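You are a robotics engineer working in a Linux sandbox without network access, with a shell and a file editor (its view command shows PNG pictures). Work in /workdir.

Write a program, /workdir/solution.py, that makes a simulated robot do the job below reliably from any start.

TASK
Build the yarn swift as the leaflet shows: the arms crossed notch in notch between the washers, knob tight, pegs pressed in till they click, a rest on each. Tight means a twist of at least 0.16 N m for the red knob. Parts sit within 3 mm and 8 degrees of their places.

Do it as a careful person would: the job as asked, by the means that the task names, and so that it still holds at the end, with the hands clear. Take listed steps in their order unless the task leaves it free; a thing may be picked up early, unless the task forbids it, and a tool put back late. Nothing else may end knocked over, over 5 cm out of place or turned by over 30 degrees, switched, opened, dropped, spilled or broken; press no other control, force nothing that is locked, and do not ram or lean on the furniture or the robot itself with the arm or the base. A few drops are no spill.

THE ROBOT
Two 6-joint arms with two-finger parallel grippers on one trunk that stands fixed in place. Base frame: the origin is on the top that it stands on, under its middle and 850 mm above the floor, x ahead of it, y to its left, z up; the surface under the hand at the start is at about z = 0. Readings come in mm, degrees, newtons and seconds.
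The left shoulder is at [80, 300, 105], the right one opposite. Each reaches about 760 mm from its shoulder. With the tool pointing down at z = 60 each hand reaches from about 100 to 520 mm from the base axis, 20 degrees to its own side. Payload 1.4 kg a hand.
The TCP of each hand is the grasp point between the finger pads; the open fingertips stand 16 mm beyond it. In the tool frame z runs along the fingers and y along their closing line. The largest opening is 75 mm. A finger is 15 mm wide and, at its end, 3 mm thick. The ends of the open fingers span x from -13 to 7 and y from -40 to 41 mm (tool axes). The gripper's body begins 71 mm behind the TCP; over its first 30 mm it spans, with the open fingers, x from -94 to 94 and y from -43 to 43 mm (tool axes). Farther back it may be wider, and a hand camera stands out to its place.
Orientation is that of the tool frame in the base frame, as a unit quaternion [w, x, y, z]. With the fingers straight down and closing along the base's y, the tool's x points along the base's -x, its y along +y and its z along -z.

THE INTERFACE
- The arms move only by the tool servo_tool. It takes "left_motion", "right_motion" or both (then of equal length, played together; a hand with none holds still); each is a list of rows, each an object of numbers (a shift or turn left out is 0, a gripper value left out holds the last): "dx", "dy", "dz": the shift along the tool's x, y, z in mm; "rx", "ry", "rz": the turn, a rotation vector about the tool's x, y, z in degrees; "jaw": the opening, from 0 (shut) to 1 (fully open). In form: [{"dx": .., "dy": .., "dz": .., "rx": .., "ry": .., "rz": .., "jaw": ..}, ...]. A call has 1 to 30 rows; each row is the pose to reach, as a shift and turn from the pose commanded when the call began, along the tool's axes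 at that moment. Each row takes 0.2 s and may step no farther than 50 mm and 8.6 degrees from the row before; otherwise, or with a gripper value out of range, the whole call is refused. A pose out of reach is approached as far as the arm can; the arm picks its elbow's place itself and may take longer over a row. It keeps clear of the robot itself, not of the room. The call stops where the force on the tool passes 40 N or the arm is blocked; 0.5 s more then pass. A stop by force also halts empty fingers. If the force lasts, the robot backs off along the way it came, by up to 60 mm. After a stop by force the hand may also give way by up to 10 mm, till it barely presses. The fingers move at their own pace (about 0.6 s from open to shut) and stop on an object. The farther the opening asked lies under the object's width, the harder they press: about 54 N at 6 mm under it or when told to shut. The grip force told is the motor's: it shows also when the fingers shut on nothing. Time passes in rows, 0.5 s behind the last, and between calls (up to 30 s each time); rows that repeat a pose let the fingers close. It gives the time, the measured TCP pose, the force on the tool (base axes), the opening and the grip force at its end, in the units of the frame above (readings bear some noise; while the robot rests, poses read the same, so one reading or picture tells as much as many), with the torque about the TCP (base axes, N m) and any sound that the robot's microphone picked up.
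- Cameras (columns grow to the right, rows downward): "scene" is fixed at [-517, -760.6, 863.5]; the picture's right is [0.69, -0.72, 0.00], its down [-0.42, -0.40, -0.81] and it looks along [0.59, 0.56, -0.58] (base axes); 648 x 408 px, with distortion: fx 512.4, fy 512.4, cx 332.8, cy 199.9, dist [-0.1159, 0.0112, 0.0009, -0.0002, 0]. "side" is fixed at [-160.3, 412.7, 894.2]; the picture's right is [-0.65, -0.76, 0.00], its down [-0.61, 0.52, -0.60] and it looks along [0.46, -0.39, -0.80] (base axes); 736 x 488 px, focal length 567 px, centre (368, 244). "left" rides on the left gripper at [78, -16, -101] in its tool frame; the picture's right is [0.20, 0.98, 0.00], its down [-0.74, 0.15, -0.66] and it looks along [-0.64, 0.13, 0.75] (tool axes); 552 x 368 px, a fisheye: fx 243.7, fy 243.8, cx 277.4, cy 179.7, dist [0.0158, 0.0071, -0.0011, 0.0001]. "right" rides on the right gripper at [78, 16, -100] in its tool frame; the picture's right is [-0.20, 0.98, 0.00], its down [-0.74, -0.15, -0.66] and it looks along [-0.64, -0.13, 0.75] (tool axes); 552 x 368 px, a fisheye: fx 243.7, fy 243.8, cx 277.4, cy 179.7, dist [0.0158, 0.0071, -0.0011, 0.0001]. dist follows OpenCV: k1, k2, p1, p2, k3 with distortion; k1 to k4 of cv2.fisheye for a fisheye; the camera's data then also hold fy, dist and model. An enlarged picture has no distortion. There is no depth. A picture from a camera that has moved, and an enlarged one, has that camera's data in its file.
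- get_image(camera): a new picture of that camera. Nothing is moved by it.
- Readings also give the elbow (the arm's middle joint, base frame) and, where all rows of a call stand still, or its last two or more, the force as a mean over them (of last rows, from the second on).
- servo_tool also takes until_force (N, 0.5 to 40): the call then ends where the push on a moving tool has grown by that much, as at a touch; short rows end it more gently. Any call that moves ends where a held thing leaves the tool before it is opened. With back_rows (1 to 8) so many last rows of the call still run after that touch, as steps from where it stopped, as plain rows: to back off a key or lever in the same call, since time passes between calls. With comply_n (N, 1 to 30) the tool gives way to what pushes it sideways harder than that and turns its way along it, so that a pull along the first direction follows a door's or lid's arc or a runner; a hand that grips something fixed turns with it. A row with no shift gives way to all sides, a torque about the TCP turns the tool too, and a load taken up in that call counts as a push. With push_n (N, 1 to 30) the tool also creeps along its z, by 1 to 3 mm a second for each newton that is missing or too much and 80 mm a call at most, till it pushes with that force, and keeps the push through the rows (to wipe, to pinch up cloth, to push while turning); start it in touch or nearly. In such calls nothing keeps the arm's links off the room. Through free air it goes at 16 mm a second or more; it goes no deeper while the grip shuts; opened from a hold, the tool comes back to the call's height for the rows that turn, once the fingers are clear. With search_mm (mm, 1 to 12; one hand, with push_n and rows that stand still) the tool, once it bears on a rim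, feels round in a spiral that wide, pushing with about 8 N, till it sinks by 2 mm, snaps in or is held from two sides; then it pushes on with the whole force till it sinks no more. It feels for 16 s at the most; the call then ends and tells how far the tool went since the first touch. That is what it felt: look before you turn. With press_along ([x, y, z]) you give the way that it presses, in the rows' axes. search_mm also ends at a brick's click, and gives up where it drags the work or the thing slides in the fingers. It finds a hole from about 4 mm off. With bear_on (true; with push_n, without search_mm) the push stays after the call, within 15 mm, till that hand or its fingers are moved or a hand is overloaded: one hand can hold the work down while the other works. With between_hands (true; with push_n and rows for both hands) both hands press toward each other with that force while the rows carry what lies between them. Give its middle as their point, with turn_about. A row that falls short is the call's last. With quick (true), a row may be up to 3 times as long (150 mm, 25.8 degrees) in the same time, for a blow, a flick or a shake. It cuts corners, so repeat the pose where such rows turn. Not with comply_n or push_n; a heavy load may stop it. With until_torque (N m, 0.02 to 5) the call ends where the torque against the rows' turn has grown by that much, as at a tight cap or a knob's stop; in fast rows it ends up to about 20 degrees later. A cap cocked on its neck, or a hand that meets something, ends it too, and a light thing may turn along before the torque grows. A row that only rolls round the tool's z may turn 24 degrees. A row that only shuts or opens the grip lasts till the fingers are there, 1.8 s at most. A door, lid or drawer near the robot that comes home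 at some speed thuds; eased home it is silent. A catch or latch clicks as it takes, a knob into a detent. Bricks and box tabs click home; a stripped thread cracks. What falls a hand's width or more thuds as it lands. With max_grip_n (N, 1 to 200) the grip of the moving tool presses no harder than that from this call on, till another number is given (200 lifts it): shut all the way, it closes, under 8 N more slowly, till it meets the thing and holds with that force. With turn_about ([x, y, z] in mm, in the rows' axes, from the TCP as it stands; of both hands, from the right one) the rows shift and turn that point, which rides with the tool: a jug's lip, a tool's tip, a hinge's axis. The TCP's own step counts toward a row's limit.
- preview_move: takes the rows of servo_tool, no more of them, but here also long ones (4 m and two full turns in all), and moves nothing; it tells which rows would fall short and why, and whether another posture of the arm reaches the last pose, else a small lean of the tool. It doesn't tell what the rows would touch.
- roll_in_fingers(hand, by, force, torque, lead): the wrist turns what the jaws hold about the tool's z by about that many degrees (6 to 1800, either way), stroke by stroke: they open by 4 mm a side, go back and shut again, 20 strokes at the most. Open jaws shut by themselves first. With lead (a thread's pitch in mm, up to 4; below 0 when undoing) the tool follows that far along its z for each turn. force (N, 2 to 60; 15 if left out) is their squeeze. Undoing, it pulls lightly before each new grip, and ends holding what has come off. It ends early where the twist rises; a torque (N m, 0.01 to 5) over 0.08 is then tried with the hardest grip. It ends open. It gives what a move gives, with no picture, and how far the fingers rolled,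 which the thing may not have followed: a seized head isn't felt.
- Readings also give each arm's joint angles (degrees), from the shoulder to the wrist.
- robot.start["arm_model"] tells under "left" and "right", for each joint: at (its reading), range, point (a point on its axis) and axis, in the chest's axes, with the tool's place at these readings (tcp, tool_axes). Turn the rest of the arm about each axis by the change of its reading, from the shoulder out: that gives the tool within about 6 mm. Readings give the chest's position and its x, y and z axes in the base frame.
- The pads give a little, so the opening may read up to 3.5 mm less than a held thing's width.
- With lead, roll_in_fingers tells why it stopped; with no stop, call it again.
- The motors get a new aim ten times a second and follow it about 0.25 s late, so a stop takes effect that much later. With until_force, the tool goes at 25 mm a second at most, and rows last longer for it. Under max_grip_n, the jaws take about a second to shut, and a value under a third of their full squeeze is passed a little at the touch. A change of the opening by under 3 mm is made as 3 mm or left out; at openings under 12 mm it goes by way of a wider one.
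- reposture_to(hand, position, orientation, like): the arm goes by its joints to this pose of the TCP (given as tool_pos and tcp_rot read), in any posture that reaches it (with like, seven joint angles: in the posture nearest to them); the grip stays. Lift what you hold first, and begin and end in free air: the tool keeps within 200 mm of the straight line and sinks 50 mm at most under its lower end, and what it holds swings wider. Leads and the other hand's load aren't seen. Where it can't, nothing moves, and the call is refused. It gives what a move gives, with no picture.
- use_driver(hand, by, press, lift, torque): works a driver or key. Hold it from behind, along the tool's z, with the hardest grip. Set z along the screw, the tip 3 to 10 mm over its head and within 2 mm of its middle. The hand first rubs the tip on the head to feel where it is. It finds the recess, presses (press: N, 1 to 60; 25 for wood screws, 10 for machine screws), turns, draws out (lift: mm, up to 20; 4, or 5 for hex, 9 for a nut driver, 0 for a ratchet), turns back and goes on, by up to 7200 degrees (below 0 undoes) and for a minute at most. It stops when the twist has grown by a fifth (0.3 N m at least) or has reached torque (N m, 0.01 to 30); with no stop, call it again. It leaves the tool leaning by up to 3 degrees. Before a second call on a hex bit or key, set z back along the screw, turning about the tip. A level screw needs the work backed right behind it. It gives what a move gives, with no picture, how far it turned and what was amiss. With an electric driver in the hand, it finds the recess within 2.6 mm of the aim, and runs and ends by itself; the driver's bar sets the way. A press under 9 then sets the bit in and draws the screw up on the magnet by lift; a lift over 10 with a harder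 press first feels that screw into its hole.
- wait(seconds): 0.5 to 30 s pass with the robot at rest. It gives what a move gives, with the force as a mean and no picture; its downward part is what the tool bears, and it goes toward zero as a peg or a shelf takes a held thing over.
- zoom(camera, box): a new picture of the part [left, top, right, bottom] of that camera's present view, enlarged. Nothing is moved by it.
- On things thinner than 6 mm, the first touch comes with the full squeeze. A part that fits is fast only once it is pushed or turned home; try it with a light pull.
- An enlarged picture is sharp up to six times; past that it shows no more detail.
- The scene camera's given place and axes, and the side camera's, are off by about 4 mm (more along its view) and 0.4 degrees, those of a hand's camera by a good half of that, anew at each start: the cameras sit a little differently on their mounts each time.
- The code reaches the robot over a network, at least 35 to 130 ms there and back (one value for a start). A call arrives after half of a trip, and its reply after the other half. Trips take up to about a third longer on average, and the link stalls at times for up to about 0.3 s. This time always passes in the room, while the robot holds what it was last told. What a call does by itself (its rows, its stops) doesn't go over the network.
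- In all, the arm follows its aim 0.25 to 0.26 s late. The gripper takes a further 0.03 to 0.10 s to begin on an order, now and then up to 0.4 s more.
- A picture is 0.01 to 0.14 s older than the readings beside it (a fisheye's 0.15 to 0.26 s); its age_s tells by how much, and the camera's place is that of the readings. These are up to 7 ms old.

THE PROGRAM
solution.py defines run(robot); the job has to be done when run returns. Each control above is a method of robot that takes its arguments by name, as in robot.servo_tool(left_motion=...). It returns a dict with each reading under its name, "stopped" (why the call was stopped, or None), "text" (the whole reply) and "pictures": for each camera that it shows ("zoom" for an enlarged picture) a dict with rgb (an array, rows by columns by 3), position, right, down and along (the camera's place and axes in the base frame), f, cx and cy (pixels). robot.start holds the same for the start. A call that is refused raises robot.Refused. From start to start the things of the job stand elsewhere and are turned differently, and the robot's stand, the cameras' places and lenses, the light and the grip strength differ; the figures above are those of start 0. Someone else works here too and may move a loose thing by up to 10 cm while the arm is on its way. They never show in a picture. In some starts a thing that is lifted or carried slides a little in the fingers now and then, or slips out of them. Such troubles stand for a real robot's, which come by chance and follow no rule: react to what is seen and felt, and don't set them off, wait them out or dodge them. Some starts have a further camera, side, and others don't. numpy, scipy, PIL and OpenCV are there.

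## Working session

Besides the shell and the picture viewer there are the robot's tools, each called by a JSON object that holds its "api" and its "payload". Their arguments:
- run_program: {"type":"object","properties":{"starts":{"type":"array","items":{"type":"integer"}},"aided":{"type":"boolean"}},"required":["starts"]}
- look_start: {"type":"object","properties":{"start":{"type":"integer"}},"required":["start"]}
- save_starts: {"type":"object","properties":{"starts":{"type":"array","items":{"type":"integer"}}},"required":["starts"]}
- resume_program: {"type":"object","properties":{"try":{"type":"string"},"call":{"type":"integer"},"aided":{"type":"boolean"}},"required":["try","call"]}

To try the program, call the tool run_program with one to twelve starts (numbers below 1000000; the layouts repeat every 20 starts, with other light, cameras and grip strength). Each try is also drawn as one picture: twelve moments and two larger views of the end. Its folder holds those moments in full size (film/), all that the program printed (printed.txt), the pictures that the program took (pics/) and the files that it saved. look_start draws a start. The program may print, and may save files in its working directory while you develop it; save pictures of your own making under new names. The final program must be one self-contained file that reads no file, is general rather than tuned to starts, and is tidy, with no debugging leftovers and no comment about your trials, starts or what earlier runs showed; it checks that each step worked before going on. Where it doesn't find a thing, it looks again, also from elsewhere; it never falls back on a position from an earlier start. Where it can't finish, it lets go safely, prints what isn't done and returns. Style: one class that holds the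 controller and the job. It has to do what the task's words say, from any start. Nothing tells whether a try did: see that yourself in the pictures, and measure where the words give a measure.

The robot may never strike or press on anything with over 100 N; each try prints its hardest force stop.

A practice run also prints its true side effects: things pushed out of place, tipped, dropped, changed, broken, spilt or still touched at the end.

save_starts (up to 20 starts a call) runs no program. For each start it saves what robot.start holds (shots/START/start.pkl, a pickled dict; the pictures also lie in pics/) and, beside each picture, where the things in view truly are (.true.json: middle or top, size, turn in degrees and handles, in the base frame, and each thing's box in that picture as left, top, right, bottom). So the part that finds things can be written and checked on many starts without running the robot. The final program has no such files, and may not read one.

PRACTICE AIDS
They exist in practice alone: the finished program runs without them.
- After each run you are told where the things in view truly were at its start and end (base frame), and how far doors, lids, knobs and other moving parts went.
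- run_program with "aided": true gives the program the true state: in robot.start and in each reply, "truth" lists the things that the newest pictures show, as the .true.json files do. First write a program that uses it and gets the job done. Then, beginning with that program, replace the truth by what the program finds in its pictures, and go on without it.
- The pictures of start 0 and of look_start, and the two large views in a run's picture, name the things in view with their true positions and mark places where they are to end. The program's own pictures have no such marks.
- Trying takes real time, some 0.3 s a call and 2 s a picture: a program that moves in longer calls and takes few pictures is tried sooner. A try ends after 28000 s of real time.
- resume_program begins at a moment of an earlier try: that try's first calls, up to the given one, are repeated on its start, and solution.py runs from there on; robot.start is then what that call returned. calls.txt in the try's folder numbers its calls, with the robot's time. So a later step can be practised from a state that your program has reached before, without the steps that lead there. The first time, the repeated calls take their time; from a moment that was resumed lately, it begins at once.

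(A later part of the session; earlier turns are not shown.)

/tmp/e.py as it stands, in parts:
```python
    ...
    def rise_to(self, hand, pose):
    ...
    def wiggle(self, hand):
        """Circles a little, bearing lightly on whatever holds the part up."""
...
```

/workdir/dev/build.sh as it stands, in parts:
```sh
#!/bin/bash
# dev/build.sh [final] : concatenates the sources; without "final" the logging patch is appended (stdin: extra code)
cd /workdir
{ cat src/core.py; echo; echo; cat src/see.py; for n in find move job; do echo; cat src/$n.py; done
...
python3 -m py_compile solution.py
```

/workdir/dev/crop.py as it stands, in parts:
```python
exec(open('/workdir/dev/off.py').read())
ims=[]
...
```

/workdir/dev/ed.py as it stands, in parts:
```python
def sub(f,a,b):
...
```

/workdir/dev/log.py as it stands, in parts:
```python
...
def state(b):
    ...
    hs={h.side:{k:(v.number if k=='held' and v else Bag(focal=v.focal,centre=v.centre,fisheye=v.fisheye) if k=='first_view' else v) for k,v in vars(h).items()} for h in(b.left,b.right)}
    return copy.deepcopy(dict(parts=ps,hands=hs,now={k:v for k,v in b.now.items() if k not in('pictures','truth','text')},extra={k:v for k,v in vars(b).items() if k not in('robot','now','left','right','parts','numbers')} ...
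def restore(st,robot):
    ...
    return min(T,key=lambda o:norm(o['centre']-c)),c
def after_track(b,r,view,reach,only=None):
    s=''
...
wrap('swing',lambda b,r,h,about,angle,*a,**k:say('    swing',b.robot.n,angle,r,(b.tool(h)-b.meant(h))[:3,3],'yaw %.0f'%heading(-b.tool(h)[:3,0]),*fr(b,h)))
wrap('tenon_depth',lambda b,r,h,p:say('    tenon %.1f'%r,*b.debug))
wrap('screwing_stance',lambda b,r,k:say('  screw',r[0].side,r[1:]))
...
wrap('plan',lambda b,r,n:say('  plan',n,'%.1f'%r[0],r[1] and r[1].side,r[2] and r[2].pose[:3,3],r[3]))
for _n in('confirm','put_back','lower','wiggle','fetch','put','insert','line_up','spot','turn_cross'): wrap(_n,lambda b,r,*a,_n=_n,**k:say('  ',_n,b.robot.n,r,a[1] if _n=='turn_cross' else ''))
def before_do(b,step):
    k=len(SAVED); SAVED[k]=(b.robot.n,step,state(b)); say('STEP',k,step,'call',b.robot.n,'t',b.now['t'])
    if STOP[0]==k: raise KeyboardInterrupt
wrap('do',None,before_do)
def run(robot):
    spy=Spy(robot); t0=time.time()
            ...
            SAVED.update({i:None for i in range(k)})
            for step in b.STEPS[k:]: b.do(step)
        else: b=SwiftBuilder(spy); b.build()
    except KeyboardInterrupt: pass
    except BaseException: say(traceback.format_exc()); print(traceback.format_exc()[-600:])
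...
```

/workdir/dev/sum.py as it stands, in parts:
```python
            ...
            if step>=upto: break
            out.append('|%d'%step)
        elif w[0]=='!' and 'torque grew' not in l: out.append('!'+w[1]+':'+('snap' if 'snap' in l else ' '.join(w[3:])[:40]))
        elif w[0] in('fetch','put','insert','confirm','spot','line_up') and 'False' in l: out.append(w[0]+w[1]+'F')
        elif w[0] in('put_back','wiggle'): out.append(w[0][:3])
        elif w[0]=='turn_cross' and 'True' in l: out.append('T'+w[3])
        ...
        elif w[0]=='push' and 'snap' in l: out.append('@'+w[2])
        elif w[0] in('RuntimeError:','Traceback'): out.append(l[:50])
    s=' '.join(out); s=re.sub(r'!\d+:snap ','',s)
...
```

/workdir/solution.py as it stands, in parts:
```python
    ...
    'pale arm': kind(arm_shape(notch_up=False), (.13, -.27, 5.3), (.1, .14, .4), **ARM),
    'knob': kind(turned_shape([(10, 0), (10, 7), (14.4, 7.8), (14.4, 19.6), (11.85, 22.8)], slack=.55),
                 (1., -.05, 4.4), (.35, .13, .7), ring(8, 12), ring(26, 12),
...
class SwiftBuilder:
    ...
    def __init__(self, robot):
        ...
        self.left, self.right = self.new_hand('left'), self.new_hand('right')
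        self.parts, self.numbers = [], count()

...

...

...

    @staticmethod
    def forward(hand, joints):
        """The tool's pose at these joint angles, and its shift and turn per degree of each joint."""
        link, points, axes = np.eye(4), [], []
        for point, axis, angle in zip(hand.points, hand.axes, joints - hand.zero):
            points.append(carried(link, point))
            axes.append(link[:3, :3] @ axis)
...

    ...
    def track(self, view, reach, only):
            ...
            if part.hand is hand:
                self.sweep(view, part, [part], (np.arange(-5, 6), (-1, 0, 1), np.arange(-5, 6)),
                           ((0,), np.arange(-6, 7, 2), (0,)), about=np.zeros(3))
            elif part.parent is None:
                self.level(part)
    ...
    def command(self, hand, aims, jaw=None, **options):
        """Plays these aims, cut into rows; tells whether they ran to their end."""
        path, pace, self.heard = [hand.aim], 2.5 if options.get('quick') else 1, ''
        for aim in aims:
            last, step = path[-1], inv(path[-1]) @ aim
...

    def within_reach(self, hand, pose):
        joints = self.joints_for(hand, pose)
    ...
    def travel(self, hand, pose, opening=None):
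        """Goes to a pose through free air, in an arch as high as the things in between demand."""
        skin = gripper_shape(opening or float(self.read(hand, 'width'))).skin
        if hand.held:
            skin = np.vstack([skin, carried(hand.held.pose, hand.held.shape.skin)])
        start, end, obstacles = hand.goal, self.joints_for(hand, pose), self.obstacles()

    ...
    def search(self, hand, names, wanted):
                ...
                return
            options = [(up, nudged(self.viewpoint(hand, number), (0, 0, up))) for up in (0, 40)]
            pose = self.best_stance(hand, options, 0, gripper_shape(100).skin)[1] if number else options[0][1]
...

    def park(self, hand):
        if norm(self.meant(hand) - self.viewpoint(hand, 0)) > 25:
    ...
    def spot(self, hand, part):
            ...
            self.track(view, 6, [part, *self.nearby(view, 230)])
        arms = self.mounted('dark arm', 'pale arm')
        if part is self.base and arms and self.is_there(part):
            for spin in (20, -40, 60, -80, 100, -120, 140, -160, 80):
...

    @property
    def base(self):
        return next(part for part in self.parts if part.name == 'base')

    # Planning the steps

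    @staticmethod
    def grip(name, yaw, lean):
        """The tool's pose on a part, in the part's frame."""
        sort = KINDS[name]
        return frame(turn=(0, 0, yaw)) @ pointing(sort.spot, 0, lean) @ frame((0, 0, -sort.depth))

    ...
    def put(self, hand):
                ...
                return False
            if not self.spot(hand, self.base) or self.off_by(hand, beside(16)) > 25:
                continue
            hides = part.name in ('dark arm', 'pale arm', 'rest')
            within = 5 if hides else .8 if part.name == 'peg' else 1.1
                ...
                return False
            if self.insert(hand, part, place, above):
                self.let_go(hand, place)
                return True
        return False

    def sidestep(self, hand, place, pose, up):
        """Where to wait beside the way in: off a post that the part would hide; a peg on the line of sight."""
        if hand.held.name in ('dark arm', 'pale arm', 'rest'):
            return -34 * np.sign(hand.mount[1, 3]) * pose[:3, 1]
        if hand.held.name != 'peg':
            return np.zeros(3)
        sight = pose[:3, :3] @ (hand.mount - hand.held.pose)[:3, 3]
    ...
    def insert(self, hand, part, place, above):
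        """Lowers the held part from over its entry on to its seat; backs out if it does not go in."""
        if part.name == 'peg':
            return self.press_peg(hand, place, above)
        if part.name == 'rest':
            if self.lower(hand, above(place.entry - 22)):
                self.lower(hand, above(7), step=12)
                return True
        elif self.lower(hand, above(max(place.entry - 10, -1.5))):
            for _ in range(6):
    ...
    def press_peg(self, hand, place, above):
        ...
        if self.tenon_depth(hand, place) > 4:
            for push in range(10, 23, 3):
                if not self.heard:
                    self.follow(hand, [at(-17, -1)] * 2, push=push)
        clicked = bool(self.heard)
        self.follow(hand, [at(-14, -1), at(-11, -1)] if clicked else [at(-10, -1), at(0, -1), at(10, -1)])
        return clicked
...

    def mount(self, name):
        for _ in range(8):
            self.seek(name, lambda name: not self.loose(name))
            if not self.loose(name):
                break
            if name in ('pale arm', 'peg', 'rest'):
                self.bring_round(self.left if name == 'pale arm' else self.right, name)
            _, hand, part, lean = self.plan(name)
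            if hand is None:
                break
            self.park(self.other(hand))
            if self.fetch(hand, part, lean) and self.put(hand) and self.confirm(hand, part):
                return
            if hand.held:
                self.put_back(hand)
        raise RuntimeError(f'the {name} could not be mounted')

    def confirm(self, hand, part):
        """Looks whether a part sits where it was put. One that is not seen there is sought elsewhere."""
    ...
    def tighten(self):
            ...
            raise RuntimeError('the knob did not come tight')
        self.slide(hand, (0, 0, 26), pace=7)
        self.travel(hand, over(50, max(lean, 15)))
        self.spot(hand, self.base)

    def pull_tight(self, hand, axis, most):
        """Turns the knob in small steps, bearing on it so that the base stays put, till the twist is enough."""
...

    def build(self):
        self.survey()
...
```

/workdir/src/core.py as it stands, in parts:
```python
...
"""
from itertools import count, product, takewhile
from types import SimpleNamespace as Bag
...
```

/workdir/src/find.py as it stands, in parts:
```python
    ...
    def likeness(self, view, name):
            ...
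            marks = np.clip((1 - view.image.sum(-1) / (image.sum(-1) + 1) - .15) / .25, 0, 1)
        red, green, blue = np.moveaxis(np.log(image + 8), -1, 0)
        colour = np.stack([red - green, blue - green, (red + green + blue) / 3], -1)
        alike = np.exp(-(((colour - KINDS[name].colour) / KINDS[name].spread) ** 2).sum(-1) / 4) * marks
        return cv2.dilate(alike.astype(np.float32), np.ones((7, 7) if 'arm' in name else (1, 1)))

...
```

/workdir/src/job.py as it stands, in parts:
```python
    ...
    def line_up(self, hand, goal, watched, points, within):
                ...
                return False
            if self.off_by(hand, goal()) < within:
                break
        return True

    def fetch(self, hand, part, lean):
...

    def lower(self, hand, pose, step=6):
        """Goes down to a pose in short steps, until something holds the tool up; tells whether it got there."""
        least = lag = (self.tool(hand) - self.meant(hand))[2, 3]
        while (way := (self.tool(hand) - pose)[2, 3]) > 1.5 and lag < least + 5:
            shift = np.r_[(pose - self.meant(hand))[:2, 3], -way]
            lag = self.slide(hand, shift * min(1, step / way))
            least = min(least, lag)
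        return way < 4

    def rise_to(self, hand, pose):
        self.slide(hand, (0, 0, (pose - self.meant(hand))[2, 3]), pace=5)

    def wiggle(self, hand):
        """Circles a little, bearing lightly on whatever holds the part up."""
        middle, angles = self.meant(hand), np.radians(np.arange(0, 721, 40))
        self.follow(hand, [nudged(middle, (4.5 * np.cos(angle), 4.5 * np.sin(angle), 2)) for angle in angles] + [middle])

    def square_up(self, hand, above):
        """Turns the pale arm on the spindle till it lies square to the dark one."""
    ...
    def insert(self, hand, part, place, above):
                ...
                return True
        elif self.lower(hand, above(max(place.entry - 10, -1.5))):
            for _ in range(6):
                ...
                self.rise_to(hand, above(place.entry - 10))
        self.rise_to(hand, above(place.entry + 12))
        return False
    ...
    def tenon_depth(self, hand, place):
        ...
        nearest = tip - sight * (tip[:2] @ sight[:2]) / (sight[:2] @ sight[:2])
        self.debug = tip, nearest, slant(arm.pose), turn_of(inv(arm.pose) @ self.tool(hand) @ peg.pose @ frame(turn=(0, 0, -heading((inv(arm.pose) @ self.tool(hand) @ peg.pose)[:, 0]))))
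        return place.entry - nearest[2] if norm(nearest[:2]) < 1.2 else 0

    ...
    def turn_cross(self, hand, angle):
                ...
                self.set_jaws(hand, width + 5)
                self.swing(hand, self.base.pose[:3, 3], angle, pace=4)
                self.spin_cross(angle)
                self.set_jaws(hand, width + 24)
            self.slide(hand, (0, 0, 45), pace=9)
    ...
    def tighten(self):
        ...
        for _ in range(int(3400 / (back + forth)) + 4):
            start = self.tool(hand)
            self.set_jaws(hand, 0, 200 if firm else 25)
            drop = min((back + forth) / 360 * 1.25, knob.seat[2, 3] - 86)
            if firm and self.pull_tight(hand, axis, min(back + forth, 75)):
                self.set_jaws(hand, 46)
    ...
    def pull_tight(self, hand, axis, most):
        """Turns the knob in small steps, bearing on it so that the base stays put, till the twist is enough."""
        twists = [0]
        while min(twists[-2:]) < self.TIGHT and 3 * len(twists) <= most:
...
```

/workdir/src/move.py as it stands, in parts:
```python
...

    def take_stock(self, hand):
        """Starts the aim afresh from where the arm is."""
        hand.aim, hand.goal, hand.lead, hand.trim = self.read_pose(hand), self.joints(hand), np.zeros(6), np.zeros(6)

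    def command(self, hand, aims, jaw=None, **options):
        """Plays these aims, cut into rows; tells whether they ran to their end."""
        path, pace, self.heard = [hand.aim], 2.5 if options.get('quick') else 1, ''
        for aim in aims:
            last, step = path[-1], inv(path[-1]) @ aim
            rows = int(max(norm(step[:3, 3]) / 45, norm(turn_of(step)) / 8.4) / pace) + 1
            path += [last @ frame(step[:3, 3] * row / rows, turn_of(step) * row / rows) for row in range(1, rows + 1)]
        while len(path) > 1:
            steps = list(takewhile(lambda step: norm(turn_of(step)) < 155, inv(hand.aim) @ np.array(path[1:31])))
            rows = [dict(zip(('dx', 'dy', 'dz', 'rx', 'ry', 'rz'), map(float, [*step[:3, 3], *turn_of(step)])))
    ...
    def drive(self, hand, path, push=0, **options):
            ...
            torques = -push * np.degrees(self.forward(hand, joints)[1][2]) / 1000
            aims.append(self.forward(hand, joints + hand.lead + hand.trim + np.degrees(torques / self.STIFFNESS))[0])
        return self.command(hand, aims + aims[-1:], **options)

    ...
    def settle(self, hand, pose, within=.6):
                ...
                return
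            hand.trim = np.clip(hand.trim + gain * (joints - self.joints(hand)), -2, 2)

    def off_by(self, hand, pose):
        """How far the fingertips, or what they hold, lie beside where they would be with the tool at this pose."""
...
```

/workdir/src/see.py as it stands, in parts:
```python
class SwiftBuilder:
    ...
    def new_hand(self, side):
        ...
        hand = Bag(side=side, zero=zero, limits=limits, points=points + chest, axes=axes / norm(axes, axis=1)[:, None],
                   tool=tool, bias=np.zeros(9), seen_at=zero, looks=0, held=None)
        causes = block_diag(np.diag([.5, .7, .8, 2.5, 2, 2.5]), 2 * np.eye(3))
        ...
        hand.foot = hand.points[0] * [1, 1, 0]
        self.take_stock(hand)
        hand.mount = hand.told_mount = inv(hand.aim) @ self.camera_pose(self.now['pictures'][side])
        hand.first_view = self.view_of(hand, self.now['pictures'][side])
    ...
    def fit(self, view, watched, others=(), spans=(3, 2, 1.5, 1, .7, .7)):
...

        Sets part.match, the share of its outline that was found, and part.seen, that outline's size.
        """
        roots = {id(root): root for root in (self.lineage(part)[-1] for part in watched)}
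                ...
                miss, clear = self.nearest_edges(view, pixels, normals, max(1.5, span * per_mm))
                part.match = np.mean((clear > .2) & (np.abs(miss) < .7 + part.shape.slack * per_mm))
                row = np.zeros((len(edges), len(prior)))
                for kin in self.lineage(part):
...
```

```bash
cd /workdir && cat > /tmp/e1.py <<'E'
import sys; sys.path.insert(0,'/workdir/dev')
from ed import *
sub('see',"""                part.match = np.mean((clear > .2) & (np.abs(miss) < .7 + part.shape.slack * per_mm))
""","""                found, across = (clear > .2) & (np.abs(miss) < .7 + part.shape.slack * per_mm), np.abs(edges[:, 3]) < 1
                part.match = min(found.mean(), found[across].mean() + .15 if across.sum() > 15 else 1)
                part.debug = found.mean(), found[across].mean() if across.any() else -1, across.sum()
""")
sub('find',"""        red, green, blue = np.moveaxis(np.log(image + 8), -1, 0)
""","""        red, green, blue = np.moveaxis(np.log(image + 8), -1, 0)
        if name == 'washer':
            marks = np.clip(cv2.morphologyEx(blue, cv2.MORPH_TOPHAT, np.ones((55, 55))) / .3, 0, 1)
""")
E
python3 /tmp/e1.py; cat > /tmp/t2.py <<'E'
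exec(open('/workdir/dev/off.py').read())
import re
for s in sys.argv[1:]:
    run=f'027_start{s}'; L=open(f'runs/{run}/log.txt').read(); L=L[:L.index('STEP 5')]
    ns=sorted({int(m) for m in re.findall(r'track (\d+) ',L)})
    out=[]; first=[n for n in ns if n>3][0]
    b,v,T=replay(run,first); b.parts=[p for p in b.parts]; b.discover(v,['washer']); out.append('washers %d'%(2-b.missing('washer')))
    for n in ns[2:40:2]:
        b,v,T=replay(run,n); b.track(v,4 if v.fisheye is None else 10,b.nearby(v,230))
        for p in b.parts:
            if 'arm' in p.name and p.seen>20 and p.debug[2]>15 and p.debug[1]<.65: out.append('%d%s%s:%d/%d(%d)'%(n,'*' if p.hand else '^' if p.parent else '',p.name[0],100*p.debug[0],100*p.debug[1],p.debug[2]))
    print(s,' '.join(out),flush=True)
E
export OMP_NUM_THREADS=1; (python3 /tmp/t2.py 1 3 4 5 6 > /tmp/o1 2>&1 &  python3 /tmp/t2.py 7 8 9 14 17 > /tmp/o2 2>&1; wait); cat /tmp/o1 /tmp/o2
```

```text
Traceback (most recent call last):
  File "/tmp/t2.py", line 9, in <module>
    b,v,T=replay(run,n); b.track(v,4 if v.fisheye is None else 10,b.nearby(v,230))
          ~~~~~~^^^^^^^
  File "<string>", line 50, in replay
ValueError: 16 is not in list
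7 washers 2
8 washers 2 59d:55/24(128) 63d:55/23(112) 71*d:49/26(84) 81*d:57/39(114) 91*d:57/35(114) 100*d:62/41(114) 110*d:60/38(113) 119*d:59/36(113) 139d:63/30(128) 144d:68/24(113) 153*d:60/31(79) 166*d:60/32(79)
9 washers 2 131^d:87/57(33)
14 washers 2 138^d:86/55(34) 158^p:37/54(48) 158^d:42/53(89)
17 washers 2 125^d:86/62(35)
```

```bash
cd /workdir && cat > /tmp/e2.py <<'E'
import sys; sys.path.insert(0,'/workdir/dev')
from ed import *
sub('see',"""found[across].mean() + .15 if across.sum() > 15 else 1)
                part.debug = found.mean(), found[across].mean() if across.any() else -1, across.sum()
""","""found[across].mean() if across.sum() > 40 else 1)
""")
sub('see',"""        Sets part.match, the share of its outline that was found, and part.seen, that outline's size.
""","""        Sets part.seen, the size of its outline, and part.match, the share of it that was found. An arm's
        long edges do not make up for those across it.
""")
sub('see',"bias=np.zeros(9), seen_at=zero,","bias=np.zeros(9), trim=np.zeros(6), seen_at=zero,")
between('move','    def take_stock','    def command','''    def take_stock(self, hand):
        """Starts the aim afresh from where the arm is."""
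        hand.aim, hand.goal, hand.lead = self.read_pose(hand), self.joints(hand), np.zeros(6)

    def restart(self, hand):
        """After a stop the commanded pose is not known: commands the pose that is read."""
        with suppress(self.robot.Refused):
            pose = {'position': 'tool_pos', 'orientation': 'tcp_rot', 'like': 'joint angles'}
            self.now = self.robot.reposture_to(hand=hand.side, **{
                argument: self.read(hand, name).tolist() for argument, name in pose.items()})
        self.take_stock(hand)

''')
sub('core',"from itertools import","from contextlib import suppress\nfrom itertools import")
sub('move',"""                self.take_stock(hand)
                return False""","""                self.restart(hand)
                return False""")
sub('move',"""            aims.append(self.forward(hand, joints + hand.lead + hand.trim + np.degrees(torques / self.STIFFNESS))[0])
""","""            joints = joints + hand.lead + hand.trim + np.degrees(torques / self.STIFFNESS)
            aims.append(self.forward(hand, np.clip(joints, *(hand.limits + [1.5, -1.5]).T))[0])
""")
sub('move',"""                return
            hand.trim = np.clip(hand.trim + gain * (joints - self.joints(hand)), -2, 2)
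""","""                return
            if self.off_by(hand, pose) > 12:
                self.restart(hand)
            else:
                hand.trim = np.clip(hand.trim + gain * (joints - self.joints(hand)), -2, 2)
""")
sub('job',"""            if self.off_by(hand, goal()) < within:
                break
        return True
""","""            if self.off_by(hand, goal()) < within:
                break
        return self.off_by(hand, goal()) < within + 1.5
""")
between('job','    def lower(','    def rise_to','''    def lower(self, hand, pose, step=6):
        """Goes down to a pose in short steps, until something holds the tool up; tells whether it got there."""
        least = lag = min(2, (self.tool(hand) - self.meant(hand))[2, 3])
        while (way := (self.tool(hand) - pose)[2, 3]) > 1.5 and lag < least + 4.5:
            shift = np.r_[(pose - self.meant(hand))[:2, 3], -way]
            lag = self.slide(hand, shift * min(1, step / way))
            least = min(least, lag)
        return way < 4

    def work_down(self, hand, pose):
        """Lowers to a pose, wiggling wherever the part catches on a rim."""
        for bearing in (3, 4, 6):
            if self.lower(hand, pose):
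                return True
            self.wiggle(hand, pose, bearing)
        return self.lower(hand, pose)

''')
between('job','    def wiggle(','    def square_up','''    def wiggle(self, hand, pose, bearing):
        """Traces a star over a pose, aiming this far below where the tool is held up."""
        middle = nudged(pose, (0, 0, (self.tool(hand) - pose)[2, 3] - bearing))
        tips = 4 * np.exp(1j * np.radians(165 * np.arange(13)))
        path = np.interp(np.arange(0, 12.1, .5), np.arange(13), tips)
        self.follow(hand, [nudged(middle, (spot.real, spot.imag, 0)) for spot in [*path, 0, 0]])

''')
between('job','        elif self.lower(hand, above(max(','        self.rise_to(hand, above(place.entry + 12))','''        elif self.work_down(hand, above(max(place.entry - 10, -1.5))):
            if part.name == 'pale arm':
                self.square_up(hand, above)
            if part.name == 'knob' or self.work_down(hand, above(-.5)):
                return True
''')
sub('job',"""        self.debug = tip, nearest, slant(arm.pose), turn_of(inv(arm.pose) @ self.tool(hand) @ peg.pose @ frame(turn=(0, 0, -heading((inv(arm.pose) @ self.tool(hand) @ peg.pose)[:, 0]))))
""","")
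between('job','        twists = [0]','    STEPS =','''        twists, tight = [0], False
        while not tight and 2 * len(twists) <= most:
            self.swing(hand, axis, -2, pace=4, push=8)
            twists.append(self.read(hand, 'ft_torque')[2])
            tight = min(twists[-2:]) >= self.TIGHT or twists[-1] >= 1.4 * self.TIGHT
        self.drive(hand, [hand.goal])
        return tight

    TIGHT = .33  # N m as read: the 0.16 asked for, the wrist's own friction and a margin
''')
sub('job',"""                self.swing(hand, self.base.pose[:3, 3], angle, pace=4)
                self.spin_cross(angle)
""","""                start = self.tool(hand)
                self.swing(hand, self.base.pose[:3, 3], angle, pace=4)
                self.spin_cross(turn_of(self.tool(hand) @ inv(start))[2])
""")
sub('/workdir/dev/log.py',"say('    tenon %.1f'%r,*b.debug)","say('    tenon %.1f'%r)")
sub('/workdir/dev/log.py',"'put_back','lower',","'put_back','restart','lower',")
E
python3 /tmp/e2.py; cat > /tmp/t3.py <<'E'
import re,glob,numpy as np
for name in ('was','kno','dar','pal'):
    R=[]
    for f in glob.glob('/workdir/runs/02[4-7]_start*/log.txt'):
        if name=='dar' and 'start8' in f: continue
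        for l in open(f):
            if l.startswith('STEP 5'): break
            m=re.search(r'\*'+name+r'\d+/\d+\[(.*?)\]',l); b=re.search(r'bas\d+/\d+\[(.*?)\]',l)
            if m and b and ' Z ' in l: R.append(np.array(eval(m[1]))-eval(b[1]))
    R=np.array(R); print(name,len(R),R.mean(0).round(2),R.std(0).round(2))
E
python3 /tmp/t3.py; grep -h "travel.* left" runs/027_start{1,7,17}/log.txt | grep -v "230. 300" | sed 's/  */ /g' | awk '{print $4,$5,$6,$7,$8,$9,$10,$11}' | sed -n '1,14p'; python3 - <<'E'
import json,glob
T=json.load(open(glob.glob('/workdir/shots/1/pics/*scene*.true.json')[0])); T=T if isinstance(T,list) else T.get('things',T)
for o in T:
    if 'knob' in o['name'] or 'washer' in o['name']: print({k:v for k,v in o.items() if k!='box'})
E
```

```text
was 55 [ 0.05  0.54 -0.28] [0.49 0.52 0.54]
kno 35 [-0.36  0.89  0.13] [0.58 0.6  0.5 ]
dar 12 [0.62 1.37 0.91] [0.65 1.26 0.99]
pal 16 [-0.59  0.16  0.15] [1.06 0.62 0.7 ]
[219.5 267.9 66. ] yaw 30 lean 25
[283.3 -16.9 135. ] yaw -53 lean 25
[321.5 250. 73.8] yaw -91 lean 25 True
[311.7 -58.7 135.4] yaw -105 lean 25 True
[396.3 252.1 73.9] yaw -91 lean 25 True
[324.4 3.1 127.6] yaw -15 lean 25 True
[235.5 367.2 66.1] yaw 45 lean 25 True
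[285.9 -18.1 134.7] yaw -53 lean 25 True
[233.3 195.5 78. ] yaw -15 lean 25
[285.6 -20.7 137. ] yaw -53 lean 25
[330. 280. 165.] yaw -0 lean 20 True
[229.5 281.7 66.1] yaw 30 lean 25 True
[263.3 -18.4 134.5] yaw -60 lean 25 True
[323.8 254.3 73.7] yaw -91 lean 25 True
{'name': 'nylon washer', 'centre': [235.0, 375.0, 13.0], 'size': [32.0, 32.0, 9.0], 'yaw': -90.0, 'tilt': 0, 'foot_top_z': [8.0, 17.0]}
{'name': 'nylon washer', 'centre': [223.0, 273.0, 13.0], 'size': [32.0, 32.0, 9.0], 'yaw': -109.0, 'tilt': 0, 'foot_top_z': [8.0, 17.0]}
{'name': 'red knob', 'centre': [235.0, 195.0, 20.0], 'size': [30.0, 30.0, 23.0], 'yaw': -90.0, 'tilt': 0, 'foot_top_z': [8.0, 31.0]}
```

```bash
cd /workdir && grep -h "^ *! " runs/0[12]*/log.txt | grep -v "None None\|torque grew" | sed 's/^ *! [0-9]* //' | sed 's/row [0-9]*/row/' | cut -c1-150 | sort | uniq -c | sort -rn | head -20; grep -h -A12 "pop" runs/026*/log.txt | sed 's/  */ /g' | cut -c1-200 | head -30
```

```text
     16 servo_tool None snap []
      2 servo_tool stopped in row (right hand): the force on the tool passed its limit at 43 N (the readings are from after the stop); the commanded pose is n
      1 servo_tool stopped in row (right hand): the held thing left the tool; the commanded pose is now the measured one thud []
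      1 servo_tool stopped in row (right hand): the held thing left the tool; the commanded pose is now the measured one None []
      1 servo_tool stopped in row (right hand): the force on the tool passed its limit at 44 N (the readings are from after the stop); the commanded pose is n
      1 servo_tool stopped in row (right hand): the force on the tool passed its limit at 41 N (the readings are from after the stop); the commanded pose is n
      1 servo_tool None thud []
      1 servo_tool None pop []
 ! 477 servo_tool None pop []
 slide 478 [ 0. 0. -46.2] short 46.8 lat [44. 50.4] F [ 4.4 4.7 10. ] T [-0.07 0.06 -0.02] w 36.5 31.6
 slide 479 [ 0. 0. 71.] short 0.1 lat [0.1 1.7] F [-2.3 -2.1 -4.3] T [ 0.07 -0.02 0.02] w 36.5 31.3
 slide 480 [ 0. 0. -71.] short 0.0 lat [-1.6 1.4] F [2.5 0. 1.8] T [-0.04 0.05 0.01] w 36.5 30.8
 insert 480 True 
 jaws 481 (52,) F [ 1. -0.6 2.1] T [-0.05 0.07 0.02] w 52.5 0.1
 slide 482 [ 0. 0. 96.] short -0.8 lat [-0.6 1.7] F [-2.8 -2.6 -3.9] T [ 0.11 0.02 -0.03] w 52.5 0.0
 put 482 True 
 track 483 F 10 ^pal76/192y52.1(53) bas71/329[0.6,-0.7,0.5] ^res21/202 ^peg26/167
 spot 483 True 
STEP 11 rest call 483 t 1029.8
 plan rest 8.9 right [ 262. -291. 8.1] 22
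 travel 484 right [ 259.3 -293.9 72.3] yaw 47 lean 22 True err [ 1.1 0.5 -0.3]
```

```bash
cd /workdir && cat > /tmp/e3.py <<'E'
import sys; sys.path.insert(0,'/workdir/dev')
from ed import *
sub('core',"(14.4, 7.8), (14.4, 19.6)","(14.5, 7.8), (14.5, 19.6)")
sub('move',"""        path, pace, self.heard = [hand.aim], 2.5 if options.get('quick') else 1, ''
""","""        path, pace = [hand.aim], 2.5 if options.get('quick') else 1
""")
sub('see',"self.parts, self.numbers = [], count()","self.parts, self.numbers, self.tight = [], count(), False")
sub('job',"""            for push in range(10, 23, 3):
                if not self.heard:
                    self.follow(hand, [at(-17, -1)] * 2, push=push)
        clicked = bool(self.heard)
""","""            for push in range(10, 23, 3):
                if 'snap' not in self.heard:
                    self.follow(hand, [at(-17, -1)] * 2, push=push)
        clicked = 'snap' in self.heard
""")
sub('job',"""        if part.name == 'peg':
            return self.press_peg(hand, place, above)
        if part.name == 'rest':
            if self.lower(hand, above(place.entry - 22)):
                self.lower(hand, above(7), step=12)
                return True
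""","""        self.heard = ''
        if part.name == 'peg':
            return self.press_peg(hand, place, above)
        if part.name == 'rest':
            if self.lower(hand, above(place.entry - 22)) and self.lower(hand, above(7), step=12):
                return True
""")
sub('job',"""            if self.insert(hand, part, place, above):
                self.let_go(hand, place)
                return True
        return False
""","""            if self.insert(hand, part, place, above):
                self.let_go(hand, place)
                return True
            if 'pop' in self.heard and parent.name == 'peg':
                self.unmount(parent)
                return False
        return False

    def unmount(self, part):
        part.parent, part.seat, part.attitude, part.play = None, None, part.pose, self.RESTING
""")
sub('job',"""            if not self.spot(hand, self.base) or self.off_by(hand, beside(16)) > 25:
                continue
""","""            if not self.spot(hand, self.base):
                self.find_base()
                continue
            if self.off_by(hand, beside(16)) > 25:
                continue
""")
sub('job',"""        arms = self.mounted('dark arm', 'pale arm')
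        if part is self.base""","""        if hand.held and not self.matches(hand.held):
            self.track(view, 45, [hand.held])
            self.track(view, 6, [part, *self.nearby(view, 230)])
        arms = self.mounted('dark arm', 'pale arm')
        if part is self.base""")
sub('job',"""    @property
    def base(self):
        return next(part for part in self.parts if part.name == 'base')
""","""    @property
    def base(self):
        return next(part for part in self.parts if part.name == 'base')

    def find_base(self):
        for number, hand in product((2, 3, 4, 5, 7), (self.left, self.right)):
            self.park(self.other(hand))
            if self.go_to_viewpoint(hand, number) and self.spot(hand, self.base):
                return
        raise RuntimeError('the base is not to be seen')
""")
between('job',"            options = [(up, nudged(self.viewpoint","    def park(","""            if self.go_to_viewpoint(hand, number):
                view = self.picture(hand)
                self.discover(view, names)
                self.discover(view, names)

    def go_to_viewpoint(self, hand, number):
        options = [(up, nudged(self.viewpoint(hand, number), (0, 0, up))) for up in (0, 40)]
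        pose = self.best_stance(hand, options, 0, self.skin_of(hand, 100))[1] if number else options[0][1]
        return pose is not None and self.travel(hand, pose)

""")
sub('move',"""        skin = gripper_shape(opening or float(self.read(hand, 'width'))).skin
        if hand.held:
            skin = np.vstack([skin, carried(hand.held.pose, hand.held.shape.skin)])
        start,""","""        skin = self.skin_of(hand, opening or float(self.read(hand, 'width')))
        start,""")
sub('move',"""    def within_reach(""","""    @staticmethod
    def skin_of(hand, opening):
        held = [carried(hand.held.pose, hand.held.shape.skin)] if hand.held else []
        return np.vstack([gripper_shape(opening).skin, *held])

    def within_reach(""")
sub('find',"""                self.sweep(view, part, [part], (np.arange(-5, 6), (-1, 0, 1), np.arange(-5, 6)),
                           ((0,), np.arange(-6, 7, 2), (0,)), about=np.zeros(3))
""","""                slips = np.arange(-12, 13, 1.2) if reach > 20 else np.arange(-5, 6)
                self.sweep(view, part, [part], (slips, (-1, 0, 1), slips), ((0,), 2 * slips[::1 + (reach < 20)], (0,)),
                           about=np.zeros(3))
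""")
sub('find',"((0,), 2 * slips[::1 + (reach < 20)], (0,)),\n                           about","((0,), 1.5 * slips, (0,)), about")
sub('job',"""        self.slide(hand, (0, 0, 26), pace=7)
        self.travel(hand, over(50""","""        self.tight = True
        self.slide(hand, (0, 0, 26), pace=7)
        self.travel(hand, over(50""")
between('job',"    def mount(self, name):","    def confirm(","""    def mount(self, name):
        \"\"\"Makes one try at mounting a part of this kind; tells whether it is on.\"\"\"
        self.seek(name, lambda name: not self.loose(name))
        if not self.loose(name):
            raise RuntimeError(f'no loose {name} is to be seen')
        if name in ('pale arm', 'peg', 'rest'):
            self.bring_round(self.left if name == 'pale arm' else self.right, name)
        _, hand, part, lean = self.plan(name)
        if hand is None:
            raise RuntimeError(f'the {name} is out of reach')
        self.park(self.other(hand))
        if self.fetch(hand, part, lean) and self.put(hand):
            return self.confirm(hand, part)
        if hand.held:
            self.put_back(hand)
        return False

""")
between('job',"    def build(self):","def run(","""    def remaining(self):
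        steps = list(self.STEPS)
        for name in [part.name for part in self.mounted()] + ['tighten'] * self.tight:
            steps.remove(name)
        return steps

    def do(self, step):
        return self.tighten() if step == 'tighten' else self.mount(step)

    def assemble(self):
        failures = 0
        while self.remaining():
            failures = 0 if self.do(self.remaining()[0]) else failures + 1
            if failures == 6:
                raise RuntimeError(f'the step "{self.remaining()[0]}" keeps failing')

    def build(self):
        try:
            self.survey()
            self.assemble()
        except (RuntimeError, self.robot.Refused) as trouble:
            print(f'Stopped: {trouble}. Not done: {", ".join(self.remaining())}.')
        for hand in (self.left, self.right):
            if hand.held:
                self.put_back(hand)
            self.park(hand)


""")
sub('job',"""        self.travel(hand, over(50, max(lean, 15)))
        self.spot(hand, self.base)
""","""        self.travel(hand, over(50, max(lean, 15)))
        self.spot(hand, self.base)
        return True
""")
L='/workdir/dev/log.py'
sub(L,"""            for step in b.STEPS[k:]: b.do(step)
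""","""            b.survey=lambda:None; b.tight=getattr(b,'tight',k>5); b.build()
""")
sub(L,"'parts','numbers')}","'parts','numbers','survey')}")
sub(L,"if STOP[0]==k:","if STOP[0]==14-len(b.remaining()):")
sub(L,"say('STEP',k,step,'call',b.robot.n,'t',b.now['t'])","say('STEP',k,step,'call',b.robot.n,'left',len(b.remaining()),'t',b.now['t'])")
sub(L,"'put_back','restart',","'put_back','restart','find_base',")
sub(L,"    except KeyboardInterrupt: pass","        say('REMAINING',b.remaining(),'t',b.now['t'])\n    except KeyboardInterrupt: pass")
sub('/workdir/dev/sum.py',"out.append('|%d'%step)","out.append('|%d%s'%(step,w[2][:3]))")
sub('/workdir/dev/sum.py',"in('put_back','wiggle')","in('put_back','wiggle','find_base')")
sub('/workdir/dev/sum.py',"        elif w[0] in('RuntimeError:','Traceback')","        elif w[0] in('RuntimeError:','Traceback','REMAINING')")
E
python3 /tmp/e3.py && sed -i 's/^def after_track(b,r,view,reach,only=None):/def after_track(b,r,view,reach,only=None):/' dev/log.py && echo | dev/build.sh && python3 -m pyflakes solution.py 2>/dev/null | head; grep -n "'Stopped\|def survey" -A3 solution.py | head -20
```

```text
758:    def survey(self):
759-        for hand, names in ((self.left, ['dark arm', 'pale arm', 'washer', 'knob']), (self.right, ['rest', 'peg'])):
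760-            self.slide(hand, (-15, 0, 15), pace=15)
761-            self.travel(hand, self.viewpoint(hand, 0), 75)
--
1311:            print(f'Stopped: {trouble}. Not done: {", ".join(self.remaining())}.')
1312-        for hand in (self.left, self.right):
1313-            if hand.held:
1314-                self.put_back(hand)
```

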